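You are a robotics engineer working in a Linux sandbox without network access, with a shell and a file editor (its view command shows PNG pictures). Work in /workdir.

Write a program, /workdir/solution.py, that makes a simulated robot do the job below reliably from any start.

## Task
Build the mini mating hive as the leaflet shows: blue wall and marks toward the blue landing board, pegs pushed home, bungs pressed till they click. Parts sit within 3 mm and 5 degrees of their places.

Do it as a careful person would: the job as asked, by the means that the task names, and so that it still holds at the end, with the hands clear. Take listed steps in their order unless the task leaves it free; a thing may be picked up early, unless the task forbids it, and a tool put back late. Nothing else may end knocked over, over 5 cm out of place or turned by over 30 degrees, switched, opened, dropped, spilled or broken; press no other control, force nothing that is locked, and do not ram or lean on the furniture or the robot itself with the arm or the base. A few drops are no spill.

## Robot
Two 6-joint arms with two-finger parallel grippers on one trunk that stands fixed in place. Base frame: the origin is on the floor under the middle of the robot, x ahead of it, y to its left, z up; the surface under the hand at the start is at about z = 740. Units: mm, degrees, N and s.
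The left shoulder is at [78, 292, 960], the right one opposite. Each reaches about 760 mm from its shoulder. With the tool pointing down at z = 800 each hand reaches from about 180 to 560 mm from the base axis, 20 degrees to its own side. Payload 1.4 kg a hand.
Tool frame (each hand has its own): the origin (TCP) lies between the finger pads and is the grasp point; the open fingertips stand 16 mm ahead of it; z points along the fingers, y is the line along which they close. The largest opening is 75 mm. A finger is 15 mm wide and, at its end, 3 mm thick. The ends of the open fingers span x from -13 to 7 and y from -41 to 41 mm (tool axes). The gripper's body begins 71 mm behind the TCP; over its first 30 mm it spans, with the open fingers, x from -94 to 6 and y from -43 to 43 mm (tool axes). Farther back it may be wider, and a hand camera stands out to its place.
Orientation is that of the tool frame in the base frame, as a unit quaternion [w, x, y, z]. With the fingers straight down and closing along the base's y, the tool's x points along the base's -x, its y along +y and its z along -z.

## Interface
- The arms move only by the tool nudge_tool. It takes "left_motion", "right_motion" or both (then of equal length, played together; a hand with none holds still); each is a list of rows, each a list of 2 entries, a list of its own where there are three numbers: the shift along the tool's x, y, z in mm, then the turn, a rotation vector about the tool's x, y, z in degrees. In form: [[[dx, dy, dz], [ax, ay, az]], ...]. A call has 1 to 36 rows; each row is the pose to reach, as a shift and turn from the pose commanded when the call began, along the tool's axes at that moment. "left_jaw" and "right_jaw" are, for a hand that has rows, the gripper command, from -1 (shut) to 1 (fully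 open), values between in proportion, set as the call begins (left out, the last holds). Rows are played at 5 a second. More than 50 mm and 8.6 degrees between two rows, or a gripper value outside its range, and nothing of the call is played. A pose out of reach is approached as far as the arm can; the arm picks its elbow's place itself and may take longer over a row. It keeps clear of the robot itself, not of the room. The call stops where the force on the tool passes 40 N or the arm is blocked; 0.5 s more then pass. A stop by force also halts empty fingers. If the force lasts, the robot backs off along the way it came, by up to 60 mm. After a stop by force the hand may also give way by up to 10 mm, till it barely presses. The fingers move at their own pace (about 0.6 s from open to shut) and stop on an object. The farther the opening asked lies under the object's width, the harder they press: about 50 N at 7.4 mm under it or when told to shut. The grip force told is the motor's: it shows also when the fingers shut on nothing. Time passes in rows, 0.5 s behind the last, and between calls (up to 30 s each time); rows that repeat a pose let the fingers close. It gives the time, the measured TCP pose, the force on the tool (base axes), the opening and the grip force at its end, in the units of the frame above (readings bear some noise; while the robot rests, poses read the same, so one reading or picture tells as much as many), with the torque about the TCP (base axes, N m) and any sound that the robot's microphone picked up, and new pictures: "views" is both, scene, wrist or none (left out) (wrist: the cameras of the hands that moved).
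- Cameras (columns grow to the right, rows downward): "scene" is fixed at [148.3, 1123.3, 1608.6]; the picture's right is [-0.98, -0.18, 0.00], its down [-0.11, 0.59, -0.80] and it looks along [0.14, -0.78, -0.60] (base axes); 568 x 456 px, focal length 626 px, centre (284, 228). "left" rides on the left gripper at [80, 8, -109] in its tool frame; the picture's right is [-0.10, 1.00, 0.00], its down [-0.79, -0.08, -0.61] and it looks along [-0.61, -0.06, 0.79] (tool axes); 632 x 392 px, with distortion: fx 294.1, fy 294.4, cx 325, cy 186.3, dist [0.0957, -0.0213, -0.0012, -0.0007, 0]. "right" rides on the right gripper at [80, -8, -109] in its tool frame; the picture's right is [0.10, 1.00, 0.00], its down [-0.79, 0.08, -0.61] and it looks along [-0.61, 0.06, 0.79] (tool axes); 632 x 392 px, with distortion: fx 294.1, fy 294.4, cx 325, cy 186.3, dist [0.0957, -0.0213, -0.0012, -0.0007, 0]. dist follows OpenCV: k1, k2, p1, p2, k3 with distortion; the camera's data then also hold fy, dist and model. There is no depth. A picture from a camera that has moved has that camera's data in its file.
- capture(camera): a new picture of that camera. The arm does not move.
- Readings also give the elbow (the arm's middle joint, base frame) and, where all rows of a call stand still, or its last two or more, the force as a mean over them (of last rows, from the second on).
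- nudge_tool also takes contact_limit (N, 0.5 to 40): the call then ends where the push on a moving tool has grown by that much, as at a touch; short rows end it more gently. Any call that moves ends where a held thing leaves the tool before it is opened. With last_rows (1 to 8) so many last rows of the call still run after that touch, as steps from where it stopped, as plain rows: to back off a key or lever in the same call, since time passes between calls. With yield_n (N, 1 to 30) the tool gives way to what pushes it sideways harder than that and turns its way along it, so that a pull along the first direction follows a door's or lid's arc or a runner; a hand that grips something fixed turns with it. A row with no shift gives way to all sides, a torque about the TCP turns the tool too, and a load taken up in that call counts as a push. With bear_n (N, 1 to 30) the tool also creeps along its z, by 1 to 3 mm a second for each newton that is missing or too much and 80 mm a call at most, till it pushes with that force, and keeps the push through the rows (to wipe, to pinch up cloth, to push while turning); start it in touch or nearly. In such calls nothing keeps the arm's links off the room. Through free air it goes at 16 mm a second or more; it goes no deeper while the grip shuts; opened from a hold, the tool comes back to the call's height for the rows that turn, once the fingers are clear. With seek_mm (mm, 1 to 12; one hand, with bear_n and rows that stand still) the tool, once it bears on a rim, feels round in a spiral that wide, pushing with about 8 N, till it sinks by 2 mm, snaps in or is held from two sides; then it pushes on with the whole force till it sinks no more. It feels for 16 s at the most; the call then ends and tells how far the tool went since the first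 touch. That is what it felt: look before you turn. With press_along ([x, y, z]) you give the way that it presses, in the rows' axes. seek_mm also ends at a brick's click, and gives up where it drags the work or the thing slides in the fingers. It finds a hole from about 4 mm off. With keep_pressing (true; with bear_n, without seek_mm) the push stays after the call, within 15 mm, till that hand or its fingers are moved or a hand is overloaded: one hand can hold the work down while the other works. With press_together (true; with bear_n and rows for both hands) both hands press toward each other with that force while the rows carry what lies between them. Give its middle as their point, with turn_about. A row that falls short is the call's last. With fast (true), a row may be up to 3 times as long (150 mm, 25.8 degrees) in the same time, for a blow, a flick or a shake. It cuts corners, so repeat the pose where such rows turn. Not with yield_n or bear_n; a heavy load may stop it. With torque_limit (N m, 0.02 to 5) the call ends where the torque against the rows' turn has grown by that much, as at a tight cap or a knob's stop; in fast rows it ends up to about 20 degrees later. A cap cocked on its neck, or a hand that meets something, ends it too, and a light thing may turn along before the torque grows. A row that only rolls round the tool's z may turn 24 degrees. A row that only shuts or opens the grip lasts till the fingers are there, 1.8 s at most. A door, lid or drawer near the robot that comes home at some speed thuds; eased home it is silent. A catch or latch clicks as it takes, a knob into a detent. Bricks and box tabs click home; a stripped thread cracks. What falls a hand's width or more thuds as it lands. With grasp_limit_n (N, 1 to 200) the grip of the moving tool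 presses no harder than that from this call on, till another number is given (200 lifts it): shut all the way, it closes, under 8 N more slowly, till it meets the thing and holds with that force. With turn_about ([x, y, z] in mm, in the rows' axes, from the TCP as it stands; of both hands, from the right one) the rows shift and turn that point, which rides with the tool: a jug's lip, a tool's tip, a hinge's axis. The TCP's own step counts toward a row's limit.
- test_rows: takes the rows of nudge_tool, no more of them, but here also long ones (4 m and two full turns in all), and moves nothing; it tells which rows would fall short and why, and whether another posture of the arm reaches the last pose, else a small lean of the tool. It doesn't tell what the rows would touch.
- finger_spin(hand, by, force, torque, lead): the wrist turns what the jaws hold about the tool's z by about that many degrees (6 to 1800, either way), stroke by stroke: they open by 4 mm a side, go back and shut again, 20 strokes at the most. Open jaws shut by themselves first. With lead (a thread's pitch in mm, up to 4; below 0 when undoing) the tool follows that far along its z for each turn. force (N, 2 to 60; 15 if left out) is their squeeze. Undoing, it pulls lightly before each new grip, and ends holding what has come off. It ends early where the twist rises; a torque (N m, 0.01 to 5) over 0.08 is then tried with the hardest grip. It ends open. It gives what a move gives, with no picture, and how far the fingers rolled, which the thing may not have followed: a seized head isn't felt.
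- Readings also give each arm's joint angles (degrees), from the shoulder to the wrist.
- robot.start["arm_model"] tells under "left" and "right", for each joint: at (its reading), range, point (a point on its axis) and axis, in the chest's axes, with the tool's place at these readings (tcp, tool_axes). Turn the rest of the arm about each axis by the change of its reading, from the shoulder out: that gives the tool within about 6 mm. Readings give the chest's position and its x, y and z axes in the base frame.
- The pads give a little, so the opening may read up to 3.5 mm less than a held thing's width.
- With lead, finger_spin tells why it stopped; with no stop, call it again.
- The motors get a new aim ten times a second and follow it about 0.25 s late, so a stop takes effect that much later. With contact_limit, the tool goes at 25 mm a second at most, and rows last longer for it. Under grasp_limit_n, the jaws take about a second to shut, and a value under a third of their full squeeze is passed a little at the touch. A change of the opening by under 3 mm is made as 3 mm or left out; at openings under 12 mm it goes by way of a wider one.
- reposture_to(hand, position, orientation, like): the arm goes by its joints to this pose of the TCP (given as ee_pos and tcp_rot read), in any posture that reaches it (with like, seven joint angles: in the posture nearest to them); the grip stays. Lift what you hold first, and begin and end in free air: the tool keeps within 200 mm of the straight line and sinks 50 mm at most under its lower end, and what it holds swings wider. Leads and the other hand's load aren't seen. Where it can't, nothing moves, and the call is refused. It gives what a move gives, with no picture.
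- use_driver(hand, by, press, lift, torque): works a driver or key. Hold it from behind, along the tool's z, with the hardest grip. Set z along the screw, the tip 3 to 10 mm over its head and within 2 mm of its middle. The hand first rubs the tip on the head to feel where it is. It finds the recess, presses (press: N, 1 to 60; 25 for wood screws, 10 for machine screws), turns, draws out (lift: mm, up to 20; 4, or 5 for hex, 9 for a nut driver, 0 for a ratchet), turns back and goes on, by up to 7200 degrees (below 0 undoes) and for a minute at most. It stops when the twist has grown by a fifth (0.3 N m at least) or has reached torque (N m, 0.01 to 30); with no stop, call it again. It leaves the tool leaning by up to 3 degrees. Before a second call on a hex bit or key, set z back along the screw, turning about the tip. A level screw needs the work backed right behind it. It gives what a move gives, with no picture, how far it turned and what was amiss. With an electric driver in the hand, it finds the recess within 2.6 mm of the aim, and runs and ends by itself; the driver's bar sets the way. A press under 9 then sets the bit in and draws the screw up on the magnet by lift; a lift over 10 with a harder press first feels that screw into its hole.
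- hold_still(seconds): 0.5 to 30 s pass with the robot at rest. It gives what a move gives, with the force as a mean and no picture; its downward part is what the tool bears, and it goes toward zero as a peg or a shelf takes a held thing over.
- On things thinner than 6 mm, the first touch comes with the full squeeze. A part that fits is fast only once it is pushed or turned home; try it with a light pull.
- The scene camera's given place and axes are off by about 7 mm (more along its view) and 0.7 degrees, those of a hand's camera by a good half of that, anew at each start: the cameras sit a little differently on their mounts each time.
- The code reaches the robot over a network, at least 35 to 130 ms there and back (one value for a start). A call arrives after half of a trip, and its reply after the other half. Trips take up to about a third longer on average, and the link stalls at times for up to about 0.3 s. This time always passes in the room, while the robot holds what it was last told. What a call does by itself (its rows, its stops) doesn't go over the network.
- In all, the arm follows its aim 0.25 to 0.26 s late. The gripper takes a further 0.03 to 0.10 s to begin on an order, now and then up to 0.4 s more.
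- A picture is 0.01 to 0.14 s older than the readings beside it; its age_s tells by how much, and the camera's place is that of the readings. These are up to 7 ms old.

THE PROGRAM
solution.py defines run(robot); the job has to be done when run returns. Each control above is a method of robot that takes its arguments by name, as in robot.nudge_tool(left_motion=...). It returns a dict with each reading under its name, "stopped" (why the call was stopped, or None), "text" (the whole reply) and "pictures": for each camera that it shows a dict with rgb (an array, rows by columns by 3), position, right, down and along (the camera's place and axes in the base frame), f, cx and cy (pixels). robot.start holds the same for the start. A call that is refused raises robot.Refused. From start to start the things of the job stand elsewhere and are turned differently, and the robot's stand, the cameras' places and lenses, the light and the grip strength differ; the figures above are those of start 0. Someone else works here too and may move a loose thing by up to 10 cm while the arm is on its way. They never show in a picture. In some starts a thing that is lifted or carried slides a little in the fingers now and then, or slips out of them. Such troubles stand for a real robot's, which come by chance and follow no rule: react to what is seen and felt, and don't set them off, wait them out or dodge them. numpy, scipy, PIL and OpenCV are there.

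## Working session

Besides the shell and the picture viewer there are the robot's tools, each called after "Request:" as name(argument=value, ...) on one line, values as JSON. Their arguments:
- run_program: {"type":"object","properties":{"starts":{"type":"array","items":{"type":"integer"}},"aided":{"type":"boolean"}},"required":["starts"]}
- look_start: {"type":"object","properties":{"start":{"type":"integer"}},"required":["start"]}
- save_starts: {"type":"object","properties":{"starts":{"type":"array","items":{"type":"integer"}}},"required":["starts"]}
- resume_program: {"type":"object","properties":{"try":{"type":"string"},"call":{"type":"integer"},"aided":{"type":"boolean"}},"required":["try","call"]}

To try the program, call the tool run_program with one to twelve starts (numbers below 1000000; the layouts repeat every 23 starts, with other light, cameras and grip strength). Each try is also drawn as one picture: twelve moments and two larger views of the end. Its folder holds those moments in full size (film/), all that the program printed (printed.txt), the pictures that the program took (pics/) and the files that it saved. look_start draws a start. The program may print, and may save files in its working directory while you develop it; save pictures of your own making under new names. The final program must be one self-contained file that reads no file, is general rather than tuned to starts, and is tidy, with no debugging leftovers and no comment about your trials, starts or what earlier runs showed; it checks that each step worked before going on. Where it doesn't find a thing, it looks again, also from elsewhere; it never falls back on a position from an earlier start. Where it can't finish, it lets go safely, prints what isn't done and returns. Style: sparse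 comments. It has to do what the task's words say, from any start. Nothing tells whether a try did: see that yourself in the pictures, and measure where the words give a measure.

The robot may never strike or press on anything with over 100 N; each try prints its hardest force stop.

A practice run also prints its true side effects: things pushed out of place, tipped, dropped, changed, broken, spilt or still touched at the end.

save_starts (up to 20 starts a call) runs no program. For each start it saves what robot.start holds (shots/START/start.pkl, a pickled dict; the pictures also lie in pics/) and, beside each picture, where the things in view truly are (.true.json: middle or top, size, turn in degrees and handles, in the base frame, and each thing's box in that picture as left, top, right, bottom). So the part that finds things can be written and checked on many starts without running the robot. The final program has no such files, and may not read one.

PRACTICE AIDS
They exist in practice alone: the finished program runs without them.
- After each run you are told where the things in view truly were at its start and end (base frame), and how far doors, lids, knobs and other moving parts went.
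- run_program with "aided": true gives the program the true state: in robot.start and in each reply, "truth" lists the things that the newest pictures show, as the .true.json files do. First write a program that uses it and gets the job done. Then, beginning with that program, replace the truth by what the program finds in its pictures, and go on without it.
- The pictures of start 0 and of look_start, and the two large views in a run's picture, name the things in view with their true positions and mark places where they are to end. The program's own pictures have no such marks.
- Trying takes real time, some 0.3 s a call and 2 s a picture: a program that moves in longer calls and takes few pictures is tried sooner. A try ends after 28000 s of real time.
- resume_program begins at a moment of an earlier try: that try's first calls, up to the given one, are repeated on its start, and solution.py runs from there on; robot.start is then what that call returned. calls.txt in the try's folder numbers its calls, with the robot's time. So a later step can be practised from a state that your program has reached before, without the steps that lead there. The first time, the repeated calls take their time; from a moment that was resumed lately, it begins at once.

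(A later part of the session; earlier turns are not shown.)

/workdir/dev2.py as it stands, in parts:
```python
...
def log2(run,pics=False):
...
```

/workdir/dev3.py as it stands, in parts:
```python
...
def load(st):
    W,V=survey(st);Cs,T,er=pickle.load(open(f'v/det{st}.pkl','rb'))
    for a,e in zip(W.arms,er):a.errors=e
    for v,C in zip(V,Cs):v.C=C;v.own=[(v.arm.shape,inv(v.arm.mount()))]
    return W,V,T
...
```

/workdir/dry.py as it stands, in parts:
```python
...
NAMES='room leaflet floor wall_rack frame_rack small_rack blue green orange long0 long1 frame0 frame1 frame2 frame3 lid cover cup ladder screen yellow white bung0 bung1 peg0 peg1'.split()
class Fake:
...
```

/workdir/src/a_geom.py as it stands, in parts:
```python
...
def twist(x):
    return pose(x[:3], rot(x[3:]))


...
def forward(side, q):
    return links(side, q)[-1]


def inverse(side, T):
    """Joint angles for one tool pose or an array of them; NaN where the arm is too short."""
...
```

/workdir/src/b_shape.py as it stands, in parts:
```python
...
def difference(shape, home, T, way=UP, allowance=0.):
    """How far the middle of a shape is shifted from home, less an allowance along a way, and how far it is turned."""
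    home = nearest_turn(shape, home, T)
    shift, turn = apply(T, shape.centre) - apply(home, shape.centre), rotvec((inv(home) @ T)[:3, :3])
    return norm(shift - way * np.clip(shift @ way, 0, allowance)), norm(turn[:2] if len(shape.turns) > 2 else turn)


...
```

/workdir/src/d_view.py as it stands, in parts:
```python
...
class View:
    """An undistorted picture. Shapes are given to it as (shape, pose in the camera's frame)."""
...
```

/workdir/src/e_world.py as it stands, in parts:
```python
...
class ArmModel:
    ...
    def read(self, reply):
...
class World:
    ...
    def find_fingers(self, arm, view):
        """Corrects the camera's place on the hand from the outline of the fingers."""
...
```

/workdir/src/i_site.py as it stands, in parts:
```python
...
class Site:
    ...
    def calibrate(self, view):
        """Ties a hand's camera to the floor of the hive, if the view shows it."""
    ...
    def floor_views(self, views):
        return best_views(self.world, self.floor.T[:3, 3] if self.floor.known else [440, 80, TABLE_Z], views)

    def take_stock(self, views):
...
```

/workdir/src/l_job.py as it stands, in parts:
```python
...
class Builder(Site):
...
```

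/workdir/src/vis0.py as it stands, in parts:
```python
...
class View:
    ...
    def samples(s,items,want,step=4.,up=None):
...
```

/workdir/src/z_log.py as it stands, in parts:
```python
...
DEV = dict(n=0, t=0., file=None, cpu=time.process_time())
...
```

View /workdir/v/a.png

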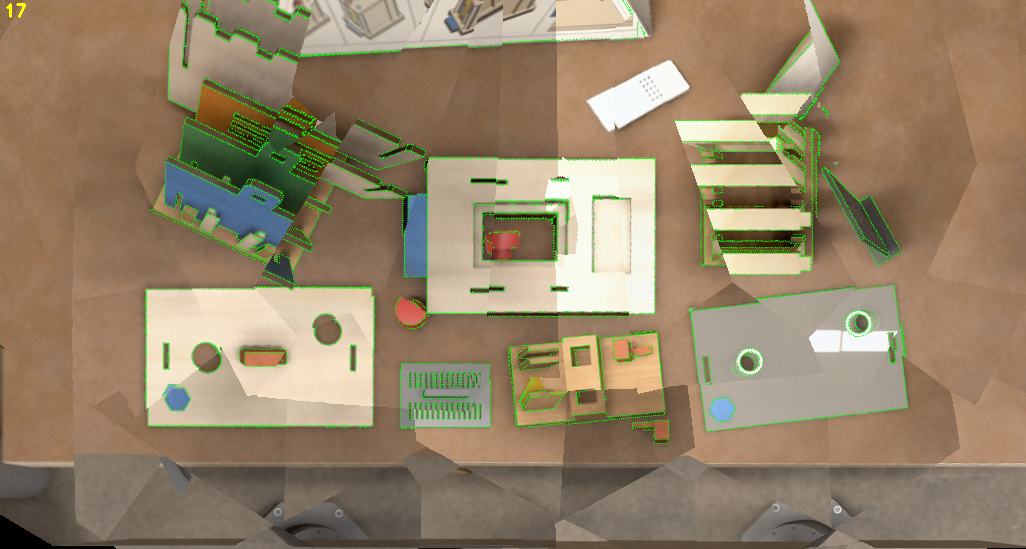

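```bash
cd /workdir && cat > det2.py <<'EOF'
# det2.py layouts : production survey code on the saved survey pictures; writes v/det2_N.pkl
exec(open('dry.py').read().split("def nudge")[0])
def surveyed(st,stock=True):
    run=f'0{11+(st>11)}_start{st}';L=log2(run);f=Fake(st);f.start=L[0];B=Builder(f);V=[];DEV.update(file=None,path=f'v/det2_{st}.txt',n=0,t=0)
    for o in L[:-1]:
        for a in B.hands:
            r=o['kw'].get(a.name+'_motion')
            if r:a.command=inverse(a.side,forward(a.side,a.command)@twist(np.r_[r[-1][0],r[-1][1]]))
            a.read(o)
        for a in B.hands:
            if a.name in o['pictures']:
                v=View(pic(run,o,a.name),a,[h.posture for h in B.hands])
                if o['n']==0:B.samples[a]=v;B.world.find_fingers(a,v)
                else:V.append(v)
    assert all(any(B.calibrate(v) for v in B.floor_views(V) if v.arm is h) for h in B.hands)
    if stock:B.take_stock(V)
    return B,V
if __name__=='__main__':
    for st in map(int,sys.argv[1:]):
        t=time.time();B,V=surveyed(st);old=pickle.load(open(f'v/det{st}.pkl','rb'))[1];out=[]
        for b,n in zip(B.world.bodies,NAMES):
            twins=[m for m in NAMES if m.rstrip('0123')==n.rstrip('0123')]
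            d=min(difference(b.shape,old[m],b.T) for m in twins) if b.known else (999,0)
            if n not in('room','leaflet') and (d[0]>4 or d[1]>6 or B.certainty[b]<.7):out.append(f'{n}:{B.certainty[b]*100:.0f}'+(f'({d[0]:.0f}/{d[1]:.0f})' if d[0]>4 or d[1]>6 else ''))
        pickle.dump(([v.arm.name for v in V],{n:b.T for b,n in zip(B.world.bodies,NAMES)},[h.errors for h in B.hands],B.outline),open(f'v/det2_{st}.pkl','wb'))
        print(st,round(time.time()-t),*out,flush=True)
EOF
(timeout 570 python3 det2.py 17 15 0 1 2 3 4 5 6 7 8 9 > /tmp/d1.txt 2>&1 & timeout 570 python3 det2.py 10 11 12 13 14 16 18 19 20 21 22 > /tmp/d2.txt 2>&1; wait); cat /tmp/d1.txt /tmp/d2.txt | cut -c1-300
```

```text
Traceback (most recent call last):
  File "/workdir/det2.py", line 20, in <module>
    t=time.time();B,V=surveyed(st);old=pickle.load(open(f'v/det{st}.pkl','rb'))[1];out=[]
                      ~~~~~~~~^^^^
  File "/workdir/det2.py", line 16, in surveyed
    if stock:B.take_stock(V)
             ~~~~~~~~~~~~^^^
  File "src/i_site.py", line 215, in take_stock
    self.search(part, views, [ON_TABLE] * (part.shape.radius > 55), likely=[part.T])
                             ~~~~~~~~~~~^~~~~~~~~~~~~~~~~~~~~~~~~~
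TypeError: can't multiply sequence by non-int of type 'numpy.bool'
Traceback (most recent call last):
  File "/workdir/det2.py", line 20, in <module>
    t=time.time();B,V=surveyed(st);old=pickle.load(open(f'v/det{st}.pkl','rb'))[1];out=[]
                      ~~~~~~~~^^^^
  File "/workdir/det2.py", line 16, in surveyed
    if stock:B.take_stock(V)
             ~~~~~~~~~~~~^^^
  File "src/i_site.py", line 215, in take_stock
    self.search(part, views, [ON_TABLE] * (part.shape.radius > 55), likely=[part.T])
                             ~~~~~~~~~~~^~~~~~~~~~~~~~~~~~~~~~~~~~
TypeError: can't multiply sequence by non-int of type 'numpy.bool'
```

```bash
cd /workdir && wc -l src/*.py && ls
```

```text
   172 src/a_geom.py
   132 src/b_shape.py
   107 src/c_param.py
   141 src/c_parts.py
   162 src/d_view.py
   248 src/e_world.py
    37 src/exp.py
   283 src/f_find.py
   191 src/g_space.py
   209 src/h_hand.py
   246 src/i_site.py
   213 src/j_route.py
   185 src/k_fit.py
    38 src/kin.py
   305 src/l_job.py
    29 src/t1.py
    51 src/t10.py
    29 src/t11.py
    47 src/t12.py
    32 src/t13.py
    42 src/t14.py
    32 src/t2.py
    25 src/t3.py
    46 src/t4.py
    19 src/t5.py
    25 src/t6.py
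    18 src/t7.py
    27 src/t8.py
    17 src/t9.py
   101 src/vis0.py
    84 src/z_log.py
  3293 total
A.pkl
__pycache__
an1.py
an2.py
an3.py
an4.py
an5.py
an6.py
an7.py
an8.py
best.py
cal.pkl
cat.py
det.py
det2.py
dev.py
dev2.py
dev3.py
dry.py
dv.py
dyn.py
dyn2.py
ed.py
f1.py
f2.py
f3.py
fr.py
fr2.py
fr3.py
fr4.py
g1.py
g2.py
g3.py
g4.py
g5.py
g6.py
g7.py
jl.py
k0.py
m1.py
m10.py
m2.py
m3.py
m4.py
m5.py
m6.py
m7.py
m8.py
m9.py
mk.sh
mont.py
old
ov.py
pics
pnp.pkl
pv.py
q.py
rep.py
runs
sc.py
sf.py
shots
sm.py
small.py
solution.py
src
start0
up.py
v
```

```bash
cd /workdir && cat src/i_site.py
```

```text
# ---------------------------------------------------------------- the table: moving over it and looking at it

def facing(yaw=0, pitch=0, roll=0):
    """A tool orientation: straight down, then raised by pitch toward the heading yaw and rolled about its own axis."""
    return rz(yaw) @ ry(-pitch) @ DOWN @ rz(roll)


# x, y, heading and pitch of the left hand; the right hand takes the mirror images
OVERVIEW = np.array([(380, 120, 0, 0), (460, 120, 90, 0), (260, -60, 30, 0), (370, -30, -25, 18), (260, 240, 30, 0), (260, 360, -30, 0),
                     (420, 480, -60, 0), (460, 480, -90, 0), (460, 360, -60, 0), (500, 240, -120, 0)])
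LOOKOUTS = np.array([pose(R=facing(yaw, pitch, roll)) @ backed(distance) for yaw in range(-150, 151, 25) for distance in (85, 130, 185, 250)
                     for pitch, roll in [(0, 0), *itertools.product((25, 50, 70), (-45, 0, 45))]])
PARKED = np.array([-57., 10, 82, 72, 90, 0])


class Site:
    def __init__(self, robot):
        self.robot, self.world = robot, World()
        self.hands = [Hand(self.world, name, robot) for name in ("left", "right")]
        self.room, self.leaflet, self.floor, self.wall_rack, self.frame_rack, self.small_rack = (Body(self.world, *entry, loose=False) for entry in (
            ("room", room_shape(rect(-800, 2400, -2400, 2400))), ("leaflet", leaflet_shape()), ("floor", floor_shape()),
            ("wall rack", rack_shape(85, 12.5, 33.2, 5, (38, 52, 4, 10, 43))), ("frame rack", rack_shape(60, 19, 38, 4, (40, 52, 9, 15, 34))),
            ("small rack", small_rack_shape())))
        self.parts = [Body(self.world, name, shape) for name, shape, count in (
            ("blue wall", end_wall_shape(BLUE), 1), ("green wall", end_wall_shape(GREEN), 1), ("partition", partition_shape(), 1),
            ("long wall", long_wall_shape(), 2), ("frame", frame_shape(), 4), ("lid", lid_shape(), 1), ("cover", cover_shape(), 1),
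            ("cup", cup_shape(), 1), ("ladder", ladder_shape(), 1), ("screen", screen_shape(), 1), ("yellow slide", slide_shape(YELLOW), 1),
            ("white slide", slide_shape(WHITE), 1), ("bung", bung_shape(), 2), ("peg", peg_shape(), 2)) for _ in range(count)]
        self.small_parts = self.named("yellow slide", "white slide", "bung", "peg")
        self.bases = [self.floor, self.wall_rack, self.frame_rack, self.small_rack]
        self.fitted, self.certainty, self.outline, self.samples = self.bases + self.parts, {self.floor: 1}, None, {}
        self.room.reset(np.eye(4), np.zeros(6))

    def named(self, *names):
        return [part for part in self.parts if part.name in names]

    def other(self, hand):
        return self.hands[hand is self.hands[0]]

    def obstacles(self, *without):
        return joined([placed(b.T, b.shape.blocks) for b in self.world.bodies if b.known and b not in without and b.parent not in self.hands])

    def travel(self, hand, T, opening=None, corridor=()):
        """Takes a hand to a pose. An empty other hand makes way if it blocks the path, or the corridor to be used next."""
        other, goal = self.other(hand), hand.angles_for(T)
        if not np.isfinite(goal).all():
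            raise NoWay("a pose is out of reach")
        widest = max(hand.opening, opening or 0)
        crowded = clearance(hand.boxes(np.array([goal, *corridor]), widest), other.boxes(other.q)).min() < 20
        for make_way in (crowded, True):
            if make_way and not other.load:
                self.park(other)
            if self.move(hand, goal, opening):
                return
        raise NoWay(f"no free way for the {hand.name} arm")

    def move(self, hand, goal, opening=None):
        other, widest = self.other(hand), max(hand.opening, opening or 0)
        obstacles = joined([self.obstacles(), other.boxes(other.q)])
        path = find_path(hand.side, hand.q, goal, lambda q: clearance(hand.boxes(q, widest), obstacles))
        if path is not None:
            hand.follow(path, opening)
        return path is not None

    def park(self, hand):
        if abs(hand.q - PARKED).max() > 4 and not self.move(hand, PARKED):
            raise NoWay(f"the {hand.name} arm cannot make way")

    def photograph(self, *hands):
        reply = self.robot.nudge_tool(views="wrist", **{hand.name + "_motion": [[[0, 0, 0], [0, 0, 0]]] for hand in hands})
        hands[0].take_in(reply)
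        return [View(reply["pictures"][hand.name], hand, [h.posture for h in self.hands]) for hand in hands]

    def study(self, views):
        """Refines all that is known. Gives for each body the share of edges found on it and on what it holds, NaN if it did not show."""
        found, shown = collections.Counter(), collections.Counter()
        for view in views:
            self.world.recall(view)
            for body, (share, count) in self.world.observe(view.arm, view, self.fitted).items():
                for whole in (body, body.parent):
                    found[whole] += share * count
                    shown[whole] += count
        self.world.recall()
        say("   see", "".join(v.arm.name[0] for v in views), " ".join(f"{short(b)}:{found[b] / shown[b] * 100:.0f}/{shown[b]}" for b in self.fitted if shown[b] >= 8))  #dev
        return {body: found[body] / shown[body] if shown[body] >= (12 if body.loose else 50) else np.nan for body in self.fitted}

    def look(self, hands, *suspects):
        """A suspect that fits the new pictures badly may have moved, and is tried again with more freedom."""
        views = self.photograph(*hands)
        shares = self.study(views)
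        for body in suspects:
            if shares[body] < .62:
                before = self.world.snapshot()
                body.shake(5)
                again = self.study(views)
                if again[body] > max(shares[body] + .08, body.least):
                    say("   shifted", body.name, untwist(inv(before[0][1][self.world.bodies.index(body)]) @ body.local).round(1))  #dev
                    shares = again
                else:
                    self.world.restore(before)
        return shares

    def lookout(self, hands, scenery, seen_from, avoid=(), nearest=0):
        """The hand and its pose that show most of the first of these (shape, pose) from a new side, keeping off some boxes."""
        centre, best = apply(scenery[0][1], scenery[0][0].centre), (0, None, None)
        obstacles, Ts = joined([self.obstacles(), *avoid]), pose(centre) @ LOOKOUTS[norm(LOOKOUTS[:, :3, 3], axis=1) > nearest]
        for hand in hands:
            q, eyes, view = hand.angles_for(Ts), Ts @ hand.mount(), self.samples[hand]
            toward = eyes[:, :3, 3] - centre
            distance = norm(toward, axis=1)
            novelty = cdist(toward / distance[:, None], [unit(point - centre) for point in seen_from] + [-UP]).min(1).clip(0, 1)
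            merit = np.nan_to_num(novelty / (2 + strain(q)) / (900 + norm((q - hand.q) * MM_PER_DEGREE, axis=1)))
            usable = np.flatnonzero(merit)
            usable = usable[clearance(hand.boxes(q[usable]), obstacles) > 25]
            for k in usable[np.argsort(-(merit / distance * rng.uniform(.6, 1, len(merit)))[usable])[:12]]:
                eye = inv(eyes[k])
                items = [(shape, eye @ T) for shape, T in scenery + [(hand.shape, Ts[k])] if shape is scenery[0][0] or view.may_show(shape, eye @ T)]
                best = max(best, (merit[k] * (len(view.edges(items, [0], eye[:3, 2], 6.)[0]) + 1), hand, Ts[k]), key=lambda entry: entry[0])
        return best[1:]

    def scenery(self, *without):
        return [(b.shape, b.T) for b in self.world.bodies if b.known and b not in without]

    def look_round(self, body, *distances):
        """Pictures from several sides of where something was last known to be, from at least these distances."""
        views, holders = [], [hand for hand in self.hands if hand.load]
        places = [hand.camera()[:3, 3] for hand in holders]
        for nearest in distances:
            hand, T = self.lookout([h for h in self.hands if not h.load], [(body.shape, body.T)] + self.scenery(body) + [(h.shape, h.T) for h in holders],
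                                   places, [h.boxes(h.q) for h in holders], nearest)
            if hand:
                places.append((T @ hand.mount())[:3, 3])
                with contextlib.suppress(NoWay):
                    self.travel(hand, T)
                    views += self.photograph(hand)
        return views

    def look_over(self, scatter=0):
        """Pictures of the whole table; with scatter, from new places."""
        views = []
        for hand in [h for h in self.hands if not h.load]:
            for x, y, yaw, pitch in OVERVIEW + scatter * rng.uniform(-1, 1, OVERVIEW.shape) * [1, 1, 1, 0]:
                T = pose([x, y * hand.side, 965], facing(yaw * hand.side, pitch))
                q = hand.angles_for(T[None])
                if (q < Q_MAX).all() and clearance(hand.boxes(q), self.obstacles())[0] > 15:
                    with contextlib.suppress(NoWay):
                        self.park(self.other(hand))
                        self.travel(hand, T)
                        views += self.photograph(hand)
        return views

    def calibrate(self, view):
        """Ties a hand's camera to the floor of the hive, if the view shows it."""
        world, floor, before = self.world, self.floor, self.world.snapshot()
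        found = Finder(world, [view], [floor]).search([(floor.shape, np.eye(4))], np.array([150, -300, 755.]), (800, 500, 755),
                                                      ON_TABLE @ pose(R=rz(-90)), 8., turn=60)
        for _, T in distinct(found, floor.shape, 3):
            if not floor.known:
                floor.reset(T, LYING * [99, 99, 0, 0, 0, 30])
            world.constrain(adjoint(inv(floor.T)) @ (floor.jacobian() - view.arm.jacobian(True)), untwist(inv(floor.T) @ T), [7, 7, 40, 9, 9, 3])
            if world.observe(view.arm, view, [floor]).get(floor, [0])[0] > .7:
                return True
            world.restore(before)
        return False

    def search(self, body, views, rests=(), around=None, **hints):
        """Looks for a body in these views, all over the table or around a point."""
        built = any(part.parent is self.floor for part in self.parts)
        low = np.r_[np.maximum(self.outline.min(0) - 30, (100, -650)), TABLE_Z + 1]
        high = np.r_[np.minimum(self.outline.max(0), (860, 720)), TABLE_Z + (175 if built or body.shape.radius > 70 else 105)]
        if around is not None:
            low[:2], high[:2] = around[:2] - 115 - body.shape.radius, around[:2] + 115 + body.shape.radius
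            high[2] = max(high[2], around[2] + body.shape.radius)
        self.certainty[body] = locate(self.world, body, views, low, high, rests, **hints)
        self.world.recall()
        say("  search", body.name, round(self.certainty[body], 2), around is not None, body.T[:3, 3].round(), rotvec(body.T[:3, :3]).round())  #dev
        return self.certainty[body] > LIKELY

    def survey(self):
        for hand in self.hands:
            self.samples[hand] = View(self.robot.start["pictures"][hand.name])
            self.world.find_fingers(hand, self.samples[hand])
        views = []
        for scatter in (0, 25, 40):
            views += self.look_over(scatter)
            if all(any(self.calibrate(view) for view in self.floor_views(views) if view.arm is hand) for hand in self.hands):
                return self.take_stock(views)
        raise Trouble("the floor of the hive was not found")

    def floor_views(self, views):
        return best_views(self.world, self.floor.T[:3, 3] if self.floor.known else [440, 80, TABLE_Z], views)

    def take_stock(self, views):
        world = self.world
        self.study(self.floor_views(views)[:8])
        self.outline = Finder(world, views).table_outline()
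        self.room.shape = room_shape(self.outline)
        self.search(self.wall_rack, views, [ON_TABLE], contents=[(wall, pose([0, 33.2 * k, 10])) for k, wall in enumerate(self.named("blue wall", "green wall", "partition", "long wall"))])
        self.search(self.frame_rack, views, [ON_TABLE], contents=[(frame, pose([0, 38 * k, 10])) for k, frame in enumerate(self.named("frame"))])
        for part in self.named("lid", "cover"):
            self.search(part, views, [ON_TABLE])
        self.study(views)
        found = Finder(world, views).search([(self.leaflet.shape, np.eye(4))], np.array([self.floor.T[0, 3] + 60, -650, 725]), np.array([1000, 720, 830]),
                                            ON_TABLE @ pose(R=rz(-90) @ rx(-33)), 8., turn=25)
        world.restore(max(trials(world, [(self.leaflet, np.eye(4))], distinct(found, self.leaflet.shape, 4), views, LYING * 3), key=lambda result: result[0])[2])
        for body in self.named("cup", "ladder", "screen") + [self.small_rack]:
            self.search(body, views, [ON_TABLE])
        for slide, y in zip(self.named("yellow slide", "white slide"), (-20, 26)):
            self.search(slide, views, likely=[self.small_rack.T @ pose([0, y, 10], rz(a)) for a in HALF_TURN])
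        for part in self.named("bung", "peg"):
            self.search(part, views)
        for part in self.parts:
            if self.certainty.setdefault(part, 1) < .55:
                self.search(part, views, [ON_TABLE] * (part.shape.radius > 55), likely=[part.T])
        self.study(views)

    def find(self, body):
        """Looks for something again: close to where it was, then all over the table."""
        say(" find", body.name)  #dev
        body.shake(3)
        views = self.look_round(body, 180, 180, 0, 0)
        for everywhere in (False, True):
            if everywhere:
                views += self.look_over(25)
            shares = self.study(views)
            for base in self.bases:
                if base is not body and shares[base] < base.least - .1:
                    self.relocate(base, views, everywhere)
            if self.relocate(body, views, everywhere):
                return
        raise Trouble(f"the {body.name} was not found")

    def relocate(self, body, views, everywhere):
        """Finds a body with all that it holds. One that has not moved after all shows faintly, and is trusted on fewer edges."""
        last, parent, before = body.T, body.parent, self.world.snapshot()
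        rests = [pose(last[2, 3] * UP, last[:3, :3])] + [rest for rest, _ in body.shape.rests[:3]] if body.loose else [ON_TABLE]
        if not self.search(body, views, rests, None if everywhere else apply(last, body.shape.centre), likely=[last],
                           contents=[(part, part.local) for part in self.parts if part.parent is body]):
            self.world.restore(before)
            return False
        say("  moved by", np.round(difference(body.shape, last, body.T), 1))  #dev
        if max(difference(body.shape, last, body.T)) < 3:
            body.attach(parent)
            body.least = FAINT
        return True
```

```bash
cd /workdir && cat src/a_geom.py src/b_shape.py src/c_parts.py
```

```text
"""Builds the mini mating hive with two arms and their hand cameras."""
import collections
import contextlib
import functools
import itertools

import cv2
import numpy as np
from scipy.sparse.csgraph import dijkstra
from scipy.spatial import ConvexHull
from scipy.spatial.distance import cdist
from scipy.spatial.transform import Rotation

cv2.setNumThreads(1)

# ---------------------------------------------------------------- geometry (mm, degrees)

RAD = np.pi / 180
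TABLE_Z = 740.
NEWTON_PER_MM3 = 6e-6
UP = np.array([0., 0., 1.])
norm = np.linalg.norm


def unit(v):
    return np.asarray(v, float) / (norm(v) + 1e-12)


def skew(v):
    return np.array([[0, -v[2], v[1]], [v[2], 0, -v[0]], [-v[1], v[0], 0]])


def rot(v):
    return cv2.Rodrigues(np.array(v, float) * RAD)[0]


def rotvec(R):
    return Rotation.from_matrix(R).as_rotvec(degrees=True)


def rx(a):
    return rot([a, 0, 0])


def ry(a):
    return rot([0, a, 0])


def rz(a):
    return rot([0, 0, a])


def pose(p=(0, 0, 0), R=None):
    T = np.eye(4)
    T[:3, 3] = p
    if R is not None:
        T[:3, :3] = R
    return T


def inv(T):
    out = np.zeros_like(T)
    out[..., :3, :3] = np.swapaxes(T[..., :3, :3], -1, -2)
    out[..., :3, 3] = -(out[..., :3, :3] @ T[..., :3, 3:])[..., 0]
    out[..., 3, 3] = 1
    return out


def apply(T, points):
    return np.asarray(points) @ T[:3, :3].T + T[:3, 3]


def twist(x):
    return pose(x[:3], rot(x[3:]))


def untwist(T):
    return np.r_[T[:3, 3], rotvec(T[:3, :3])]


def adjoint(T):
    A = np.zeros((6, 6))
    A[:3, :3] = A[3:, 3:] = T[:3, :3]
    A[:3, 3:] = skew(T[:3, 3]) @ T[:3, :3] * RAD
    return A


def gap(A, B):
    d = untwist(inv(A) @ B)
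    return norm(d[:3]), norm(d[3:])


def blend(A, B, share):
    return A @ twist(untwist(inv(A) @ B) * share)


def heading(v):
    return np.arctan2(v[1], v[0]) / RAD


def quaternion_matrix(q):
    return Rotation.from_quat([q[1], q[2], q[3], q[0]]).as_matrix()


# ---------------------------------------------------------------- kinematics (side: left 1, right -1)

DOWN = np.diag([-1., 1., -1.])
Q_MIN = np.array([-148., -88, 2, -88, 2, -118])
Q_MAX = np.array([173., 118, 175, 88, 178, 118])
UPPER_ARM, FOREARM, FOREARM_ANGLE = 264., np.hypot(245, 60), heading([245, 60])
JOINT_AXES = [2, 1, 1, 1, 0, 2]
TOOL = pose([-44, 0, -166.3], DOWN)


def joint_signs(side):
    return np.array([-side, 1, 1, 1, side, side])


def links(side, q):
    """Frames of the six links and the tool, for one posture or an array of them."""
    angles = (np.asarray(q, float) - [0, 0, 90, 90, 90, 0]) * joint_signs(side) * RAD
    shifts = [(60, 300 * side, 960), (20, 0, 0), (0, 0, UPPER_ARM), (245, 0, 60), (0, 0, -74), (0, 0, 0)]
    frames, T = [], np.eye(4)
    for j, (axis, shift) in enumerate(zip(JOINT_AXES, shifts)):
        step = np.empty(angles.shape[:-1] + (4, 4))
        step[...] = pose(shift)
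        a, b = (axis + 1) % 3, (axis + 2) % 3
        step[..., a, a] = step[..., b, b] = np.cos(angles[..., j])
        step[..., b, a] = np.sin(angles[..., j])
        step[..., a, b] = -step[..., b, a]
        T = T @ step
        frames.append(T)
    return frames + [T @ TOOL]


def forward(side, q):
    return links(side, q)[-1]


def inverse(side, T):
    """Joint angles for one tool pose or an array of them; NaN where the arm is too short."""
    R = T[..., :3, :3]
    wrist = T[..., :3, 3] - 166.3 * R[..., 2] - 44 * R[..., 0] - [60, 300 * side, 960]
    turn = np.arctan2(wrist[..., 1], wrist[..., 0])
    c, s = np.cos(turn)[..., None], np.sin(turn)[..., None]
    M = R @ DOWN
    ahead, across = c * M[..., 0, :] + s * M[..., 1, :], c * M[..., 1, :] - s * M[..., 0, :]
    roll = -np.arcsin(np.clip(across[..., 2], -1, 1))
    pitch = np.arctan2(ahead[..., 2], M[..., 2, 2])
    spin = np.arctan2(across[..., 0], across[..., 1])
    x = np.hypot(wrist[..., 0], wrist[..., 1]) - 20 + 74 * np.sin(pitch)
    z = wrist[..., 2] + 74 * np.cos(pitch)
    with np.errstate(invalid="ignore"):
        bend = np.arccos((x * x + z * z - UPPER_ARM ** 2 - FOREARM ** 2) / (2 * UPPER_ARM * FOREARM))
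    shoulder = (np.arctan2(x, z) - np.arctan2(FOREARM * np.sin(bend), UPPER_ARM + FOREARM * np.cos(bend))) / RAD
    elbow = bend / RAD + FOREARM_ANGLE
    return np.stack([-side * turn / RAD, shoulder, elbow, pitch / RAD + 180 - shoulder - elbow,
                     90 + side * roll / RAD, side * spin / RAD], -1)


def joint_twists(side, q):
    """World twist for one degree of each joint, as columns."""
    frames = np.array(links(side, q)[:6])
    axes = frames[range(6), :3, JOINT_AXES] * joint_signs(side)[:, None]
    return np.vstack([np.cross(frames[:, :3, 3], axes).T * RAD, axes.T])


def camera_mount(side):
    right, along = unit([-.0972 * side, .9953, 0]), np.array([-.6096, -.0595 * side, .7905])
    along = unit(along - right * (right @ along))
    return pose([80.1, 8.1 * side, -108.7], np.c_[right, np.cross(along, right), along])


# ---------------------------------------------------------------- shapes

AXIS_ORDER = {"z": [0, 1, 2], "y": [0, 2, 1], "x": [2, 0, 1]}
HALF_TURN = (0, 180)


def rect(x0, x1, y0, y1):
    return [(x0, y0), (x1, y0), (x1, y1), (x0, y1)]


def ring(x, y, radius, n=20, start=0):
    return [(x + radius * np.cos(a), y + radius * np.sin(a)) for a in (start + np.arange(n) * 360 / n) * RAD]


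def mirrored(half):
    return half + [(-a, b) for a, b in half[::-1]]


def extent(x0, x1, y0, y1, z0, z1):
    return np.array([x0 + x1, y0 + y1, z0 + z1, abs(x1 - x0), abs(y1 - y0), abs(z1 - z0)]) / 2


class Shape:
    """Coloured faces for the cameras, a few blocks for collision tests and places to pinch."""

    def __init__(self, outline_only=False):
        self.vertices, self.faces, self.edges, self.blocks, self.grips = [], [], [], [], []
        self.outline_only = outline_only

    def add_loop(self, points, height, axis):
        first = len(self.vertices)
        self.vertices += [np.array([a, b, height], float)[AXIS_ORDER[axis]] for a, b in points]
        return list(range(first, len(self.vertices)))

    def add_face(self, loops, normal, colour, lift=0.):
        self.faces.append((loops, normal, colour, lift))
        return len(self.faces) - 1

    def prism(self, axis, h0, h1, outline, cap, side=None, holes=(), top=None):
        order, lower, upper = AXIS_ORDER[axis], [], []
        bottom_face, top_face = self.add_face(lower, -UP[order], cap), self.add_face(upper, UP[order], cap)
        for k, points in enumerate([outline, *holes]):
            a, b = self.add_loop(points, h0, axis), self.add_loop(top if top and not k else points, h1, axis)
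            lower.append(a)
            upper.append(b)
            P, V, walls = np.array(points, float), self.vertices, []
            outward = np.sign(np.sum(P[:, 0] * np.roll(P[:, 1], -1) - P[:, 1] * np.roll(P[:, 0], -1))) * (-1 if k else 1)
            for i in range(len(P)):
                j = (i + 1) % len(P)
                normal = unit(skew(V[a[j]] - V[a[i]]) @ (V[b[i]] - V[a[i]]))
                normal *= outward * np.sign(normal @ np.array([P[j, 1] - P[i, 1], P[i, 0] - P[j, 0], 0])[order])
                walls.append(self.add_face([[a[i], a[j], b[j], b[i]]], normal, side or cap))
                self.edges += [(a[i], a[j], bottom_face, walls[i]), (b[i], b[j], top_face, walls[i])]
            self.edges += [(a[i], b[i], walls[i - 1], walls[i]) for i in range(len(P))]
        return self

    def block(self, x0, x1, y0, y1, z0, z1):
        self.blocks.append(extent(x0, x1, y0, y1, z0, z1))
        return self

    def grip(self, axes, *bounds):
        """The last block, or one with these bounds, can be pinched along these axes."""
        self.grips += [("xyz".index(axis), extent(*bounds) if bounds else self.blocks[-1]) for axis in axes]
        return self

    def box(self, x0, x1, y0, y1, z0, z1, cap, side=None):
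        return self.prism("z", z0, z1, rect(x0, x1, y0, y1), cap, side).block(x0, x1, y0, y1, z0, z1)

    def mark(self, axis, height, sign, points, colour):
        loop = self.add_loop(points, height, axis)
        face = self.add_face([loop], sign * UP[AXIS_ORDER[axis]], colour, .2)
        self.edges += [(loop[i - 1], loop[i], face, face) for i in range(len(loop))]
        return self

    def done(self, turns=(0,)):
        """The shape looks the same after these turns about its z."""
        self.turns = np.array([pose(R=rz(a)) for a in turns])
        self.vertices, self.edges, self.blocks = np.array(self.vertices), np.array(self.edges), np.array(self.blocks)
        self.normals, self.colours, self.lifts = (np.array([f[k] for f in self.faces], float) for k in (1, 2, 3))
        self.anchors = self.vertices[[f[0][0][0] for f in self.faces]]
        self.corners = np.concatenate([f[0][0] for f in self.faces])
        self.first_corners = np.cumsum([0] + [len(f[0][0]) for f in self.faces[:-1]])
        a, b = self.edges[:, 2], self.edges[:, 3]
        self.rounded = ((self.normals[a] * self.normals[b]).sum(1) > .9) & (a != b)
        self.centre = (self.vertices.min(0) + self.vertices.max(0)) / 2
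        self.radius = norm(self.vertices - self.centre, axis=1).max()
        weights = 8 * self.blocks[:, 3:].prod(1) * NEWTON_PER_MM3
        self.weight, self.weight_centre = weights.sum(), np.average(self.blocks[:, :3], 0, weights)
        return self

    def rests(self):
        """Poses in which it lies on the table, each with the angle at which it would tip, steadiest first."""
        hull, found = ConvexHull(self.vertices), []
        for down, offset in zip(hull.equations[:, :3], hull.equations[:, 3]):
            if all(T[2, :3] @ down > -.995 for T, _ in found):
                R = Rotation.align_vectors([-UP], [down])[0].as_matrix()
                foot = (self.vertices[self.vertices @ down + offset > -.3] - self.weight_centre) @ R.T
                margin = cv2.pointPolygonTest(cv2.convexHull(foot[:, :2].astype(np.float32)), (0, 0), True)
                found.append((pose((TABLE_Z - offset) * UP - R @ self.weight_centre * [1, 1, 0], R), heading([-foot[0, 2], margin])))
        return sorted([rest for rest in found if rest[1] > 5], key=lambda rest: -rest[1])


def nearest_turn(shape, home, T):
    """Of the poses that look like home, the one closest to T."""
    homes = home @ shape.turns
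    return homes[np.trace(inv(homes) @ T, axis1=1, axis2=2).argmax()]


def difference(shape, home, T, way=UP, allowance=0.):
    """How far the middle of a shape is shifted from home, less an allowance along a way, and how far it is turned."""
    home = nearest_turn(shape, home, T)
    shift, turn = apply(T, shape.centre) - apply(home, shape.centre), rotvec((inv(home) @ T)[:3, :3])
    return norm(shift - way * np.clip(shift @ way, 0, allowance)), norm(turn[:2] if len(shape.turns) > 2 else turn)


TABLE, DARK = (128, 82, 55), (45, 43, 44)
# z, back x, inner y, outer y
FINGER = [(16, -5.8, 0, 3.1), (-8.3, -24, 0, 6.8), (-37.2, -50.9, 2, 18.6), (-48.8, -80, 2.5, 23.5), (-62.4, -88, 2.5, 23.6)]


def gripper_shape(side, opening):
    shape, half = Shape(outline_only=True), opening / 2
    for sign in (1, -1):
        cuts = [rect(6.5, back, sign * (half + inner), sign * (half + outer)) for _, back, inner, outer in FINGER]
        for k in range(len(FINGER) - 1):
            shape.prism("z", FINGER[k + 1][0], FINGER[k][0], cuts[k + 1], DARK, top=cuts[k])
    shape.box(-6.5, 6.5, side * (half - 35.1), side * (half + 23.6), -69.7, -62.9, DARK)
    shape.box(-60, 6.5, side * (half + 2.5), side * (half + 23.6), -69.7, -62.4, DARK)
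    return shape.box(-85, -3, -38.6, 38.6, -100, -68.5, DARK).done()

PLY, BURNT, RACK, PINE = (228, 200, 170), (45, 30, 22), (185, 130, 85), (235, 220, 175)
BLUE, GREEN, ORANGE, YELLOW, WHITE = (60, 120, 200), (50, 125, 60), (190, 100, 25), (230, 200, 55), (215, 213, 210)
RED, BRICK, STEEL, GLASS, BLACK, WAX = (205, 50, 48), (195, 90, 60), (100, 100, 102), (112, 110, 102), (38, 38, 40), (180, 140, 35)
PRINT, GREY = (205, 200, 195), (90, 90, 91)
NOTCHES = (-75, -41, -7, 27)
COLLARS = ((-58, 0), (74, 30))


def floor_shape():
    slots = [rect(x0, x1, y - 2.8, y + 2.8) for x0, x1 in ((-78.4, -41.6), (8.6, 31.4)) for y in (60, -60)]
    outline, shape = rect(-125, 125, -85, 85), Shape()
    shape.prism("z", 10, 15, outline, PLY, BURNT, slots + [rect(-74.8, 26.8, -35.8, 35.8), rect(58.25, 98.75, -41.75, 41.75)])
    shape.prism("z", 0, 10, outline, PLY, BURNT, slots + [rect(-66, 18, -27, 27)])
    for x0, x1, top in ((-125, -74.8, 15), (-74.8, -66, 10), (18, 26.8, 10), (26.8, 58, 15), (58, 99, 10), (99, 125, 15)):
        shape.block(x0, x1, -42, 42, 0, top)
    for s in (1, -1):
        shape.block(-125, 125, s * 35.8, s * 85, 0, 15).block(-66, 18, s * 27, s * 35.8, 0, 10)
    return shape.box(-150, -125, -45, 45, 0, 15, BLUE, BURNT).done()


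def cut(x, half, z0, z1, flare, depth):
    """Outline of a slot from its mouth at z0 to z1, from low x to high x."""
    neck = z0 + np.sign(z1 - z0) * depth
    return [(x - half - flare, z0), (x - half, neck), (x - half, z1), (x + half, z1), (x + half, neck), (x + half + flare, z0)]


def long_wall_shape():
    notches = [p for x in NOTCHES for p in cut(x, 6.45, 114, 106.5, 1.8, 3.5)]
    slots = [cut(x, 2.8, 114, 63.6, 2.4, 4) for x in (-102.5, 54.5, 102.5)]
    tabs = [p for x, w in ((20, 11), (-60, 18)) for p in ((x + w, 14), (x + w, 4), (x + w - 3, 0), (x - w + 3, 0), (x - w, 4), (x - w, 14))]
    outline = [(-118, 14), (-118, 114), *slots[0], *notches, *slots[1], *slots[2], (118, 114), (118, 14), *tabs]
    shape = Shape().prism("y", -2.5, 2.5, outline, PLY, BURNT).block(-118, 118, -2.5, 2.5, 14, 106.5)
    for x0, x1 in ((-118, -81.5), (33.5, 118)):
        shape.block(x0, x1, -2.5, 2.5, 106.5, 114)
    for x in NOTCHES[:3]:
        shape.block(x + 6.5, x + 27.5, -2.5, 2.5, 106.5, 114).grip("x")
    shape.block(-78, -42, -2.5, 2.5, 0, 14).grip("x").block(9, 31, -2.5, 2.5, 0, 14).grip("x")
    return shape.grip("y", -118, 118, -2.5, 2.5, 14, 110).done()


def cross_wall_outline(middle):
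    return [(-75.5, 100), (-75.5, 0), *cut(-60, 2.8, 0, 50, 1.5, 5), *middle, *cut(60, 2.8, 0, 50, 1.5, 5), (75.5, 0), (75.5, 100)]


def end_wall_shape(colour):
    outline = cross_wall_outline([(-11.8, 0), (-11.8, 16.2), (11.8, 16.2), (11.8, 0)]) + mirrored([(14, 100), (14, 119), (11, 123)])
    shape = Shape().prism("y", -2.5, 2.5, outline, colour, BURNT, [rect(-5.7, 5.7, 107.4, 114.6)])
    for s in (1, -1):
        guide = [(s * x, y) for x, y in ((23.3, -2.5), (29, -2.5), (29, -9.5), (16, -9.5), (16, -7.8), (23.3, -7.8))]
        shape.prism("z", 0, 50, guide, PLY)
    shape.block(-75.5, 75.5, -2.5, 2.5, 0, 100).grip("y").block(-14, 14, -2.5, 2.5, 100, 123).grip("xy")
    return shape.block(-29, 29, -9.5, -2.5, 0, 50).done()


def partition_shape():
    gaps = [rect(s * 4, s * 44, z - 2.5, z + 2.5) for s in (1, -1) for z in (63.4, 73.6, 83.8)]
    return Shape().prism("y", -2.5, 2.5, cross_wall_outline([]), ORANGE, BURNT, gaps).block(-75.5, 75.5, -2.5, 2.5, 0, 100).grip("y").done(HALF_TURN)


def screen_shape():
    gaps = [rect(x - 1.35, x + 1.35, s * 8, s * 26) for x in range(-39, 40, 6) for s in (1, -1)]
    shape = Shape().prism("z", 0, 3.4, rect(-50, 50, -35, 35), STEEL, holes=gaps).block(-50, 50, -35, 35, 0, 3.4).grip("z")
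    return shape.box(-25, 25, -3.8, 3.8, 3.4, 20, STEEL).grip("y").done(HALF_TURN)


def cup_shape():
    shape = Shape().prism("z", 0, 97, rect(-40.2, 40.2, -18.8, 18.8), WHITE, holes=[rect(-38.3, 38.3, -16.6, 16.6)], top=rect(-40.7, 40.7, -19.1, 19.1))
    for s in (1, -1):
        shape.block(s * 38.4, s * 41, -19.5, 19.5, 0, 97).grip("x").block(-41, 41, s * 16.9, s * 19.5, 0, 97).grip("y")
    return shape.block(-41, 41, -19.5, 19.5, 0, 3.4).grip("y", -41, 41, -19.5, 19.5, 0, 97).done(HALF_TURN)


def ladder_shape():
    gaps = [rect(s * 5, s * 25, z - 1.4, z + 1.4) for s in (1, -1) for z in range(14, 87, 9)]
    shape = Shape().box(-36.1, 36.1, -15.1, 15.1, 0, 3.4, BLACK).grip("y").prism("y", -2, 2, rect(-33.9, 33.9, 3.4, 99), BLACK, holes=gaps)
    return shape.block(-34, 34, -2, 2, 3.4, 99).grip("y").done(HALF_TURN)


def frame_shape():
    shape = Shape().box(-56.5, 56.5, -9, 9, 64, 76, PINE).grip("yz").box(-45, 45, -8, 8, 0, 5.7, PINE).box(-45, 45, -1, 1, 5.7, 64, WAX)
    for s in (1, -1):
        shape.box(s * 56.5, s * 65.5, -6, 6, 69, 76, PINE).box(s * 45, s * 51, -8, 8, 0, 64, PINE).grip("xy")
    return shape.done(HALF_TURN)


def slide_shape(colour):
    vents = [rect(-11, 11, z - 2, z + 2) for z in (6.1, 12.6)] if colour == YELLOW else []
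    shape = Shape().prism("y", -1.5, 1.5, mirrored([(17.7, 0), (20, 3), (20, 96)]), colour, holes=vents).block(-20, 20, -1.5, 1.5, 0, 96).grip("xy")
    return shape.box(-6.9, 6.9, -18.4, -1.5, 72.5, 95.7, colour).grip("x").done()


def top_plate(length, width, thickness, face, edge, holes):
    slots = [rect(x - 3.2, x + 3.2, -14.7, 14.7) for x in (-102.5, 102.5)]
    shape = Shape().prism("z", 0, thickness, rect(-length, length, -width, width), face, edge, slots + holes)
    return shape.block(-length, length, -width, width, 0, thickness).mark("z", thickness, 1, ring(-92, -45, 15, 6), BLUE)


def cover_shape():
    shape = top_plate(113, 67.5, 3, GLASS, GLASS, [])
    for x, y in COLLARS:
        shape.prism("z", 3, 23, ring(x, y, 14.1), WHITE, GLASS, [ring(x, y, 10.4)]).block(x - 14, x + 14, y - 14, y + 14, 3, 23).grip("xy")
    return shape.done()


def lid_shape():
    return top_plate(125, 75, 5, PLY, BURNT, [ring(x, y, 15.6) for x, y in COLLARS]).box(-21.6, 27.6, -7.5, 7.5, 5, 26.6, BRICK).grip("xy").done()


def peg_shape():
    shape = Shape().prism("z", 0, 4.9, [(0, -5), (16, -5), (24.4, -3), (24.4, 3), (16, 5), (0, 5)], BRICK).block(0, 24.4, -5, 5, 0, 5).grip("yz")
    return shape.box(-15.6, 0, -10, 10, 0, 19.7, BRICK).grip("xyz").done()


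def bung_shape():
    shape = Shape().prism("z", 0, 14.5, ring(0, 0, 16.5), RED).prism("z", -12, 0, ring(0, 0, 8.7), RED, top=ring(0, 0, 10.2))
    return shape.block(-16.5, 16.5, -16.5, 16.5, 0, 14.5).grip("x").block(-9.4, 9.4, -9.4, 9.4, -12, 0).grip("x").done(range(0, 360, 18))


def small_rack_shape():
    shape = Shape().box(-24, 140, -44, 44, 0, 10, RACK).block(40, 76, -44, 44, 10, 25)
    for y, s in itertools.product((26, -20), (1, -1)):
        shape.box(-17, 17, y + s * 3.8, y + s * 9, 10, 50, RACK)
    return shape.prism("z", 10, 25, rect(40, 76, -44, 44), RACK, holes=[rect(47.5, 68.5, y - 10.5, y + 10.5) for y in (23, -23)]).done()


def rack_shape(length, rim, pitch, count, post):
    shape, (x0, x1, y0, y1, top) = Shape().box(-length, length, -rim, (count - 1) * pitch + rim, 0, 10, RACK), post
    for k, sx, sy in itertools.product(range(count), (1, -1), (1, -1)):
        shape.box(sx * x0, sx * x1, k * pitch + sy * y0, k * pitch + sy * y1, 10, top, RACK)
    return shape.done()


def leaflet_shape():
    return Shape().prism("y", 0, 3, rect(-210, 210, 0, 297), PRINT).block(-210, 210, 0, 60, 0, 297).done()


def room_shape(table):
    """What surrounds a table with this outline, and the robot's own plate and shoulders."""
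    shape = Shape().prism("z", TABLE_Z - 3, TABLE_Z - 2, rect(-900, 2500, -2500, 2500), GREY, holes=[table])
    shape.box(-160, 163, -440, 440, 790, 857, GREY).block(-160, 165, -440, 440, 857, 869).block(10, 110, 250, 350, 857, 1000).block(10, 110, -350, -250, 857, 1000)
    return shape.block(0, 1200, -1200, 1200, TABLE_Z - 200, TABLE_Z).done()
```

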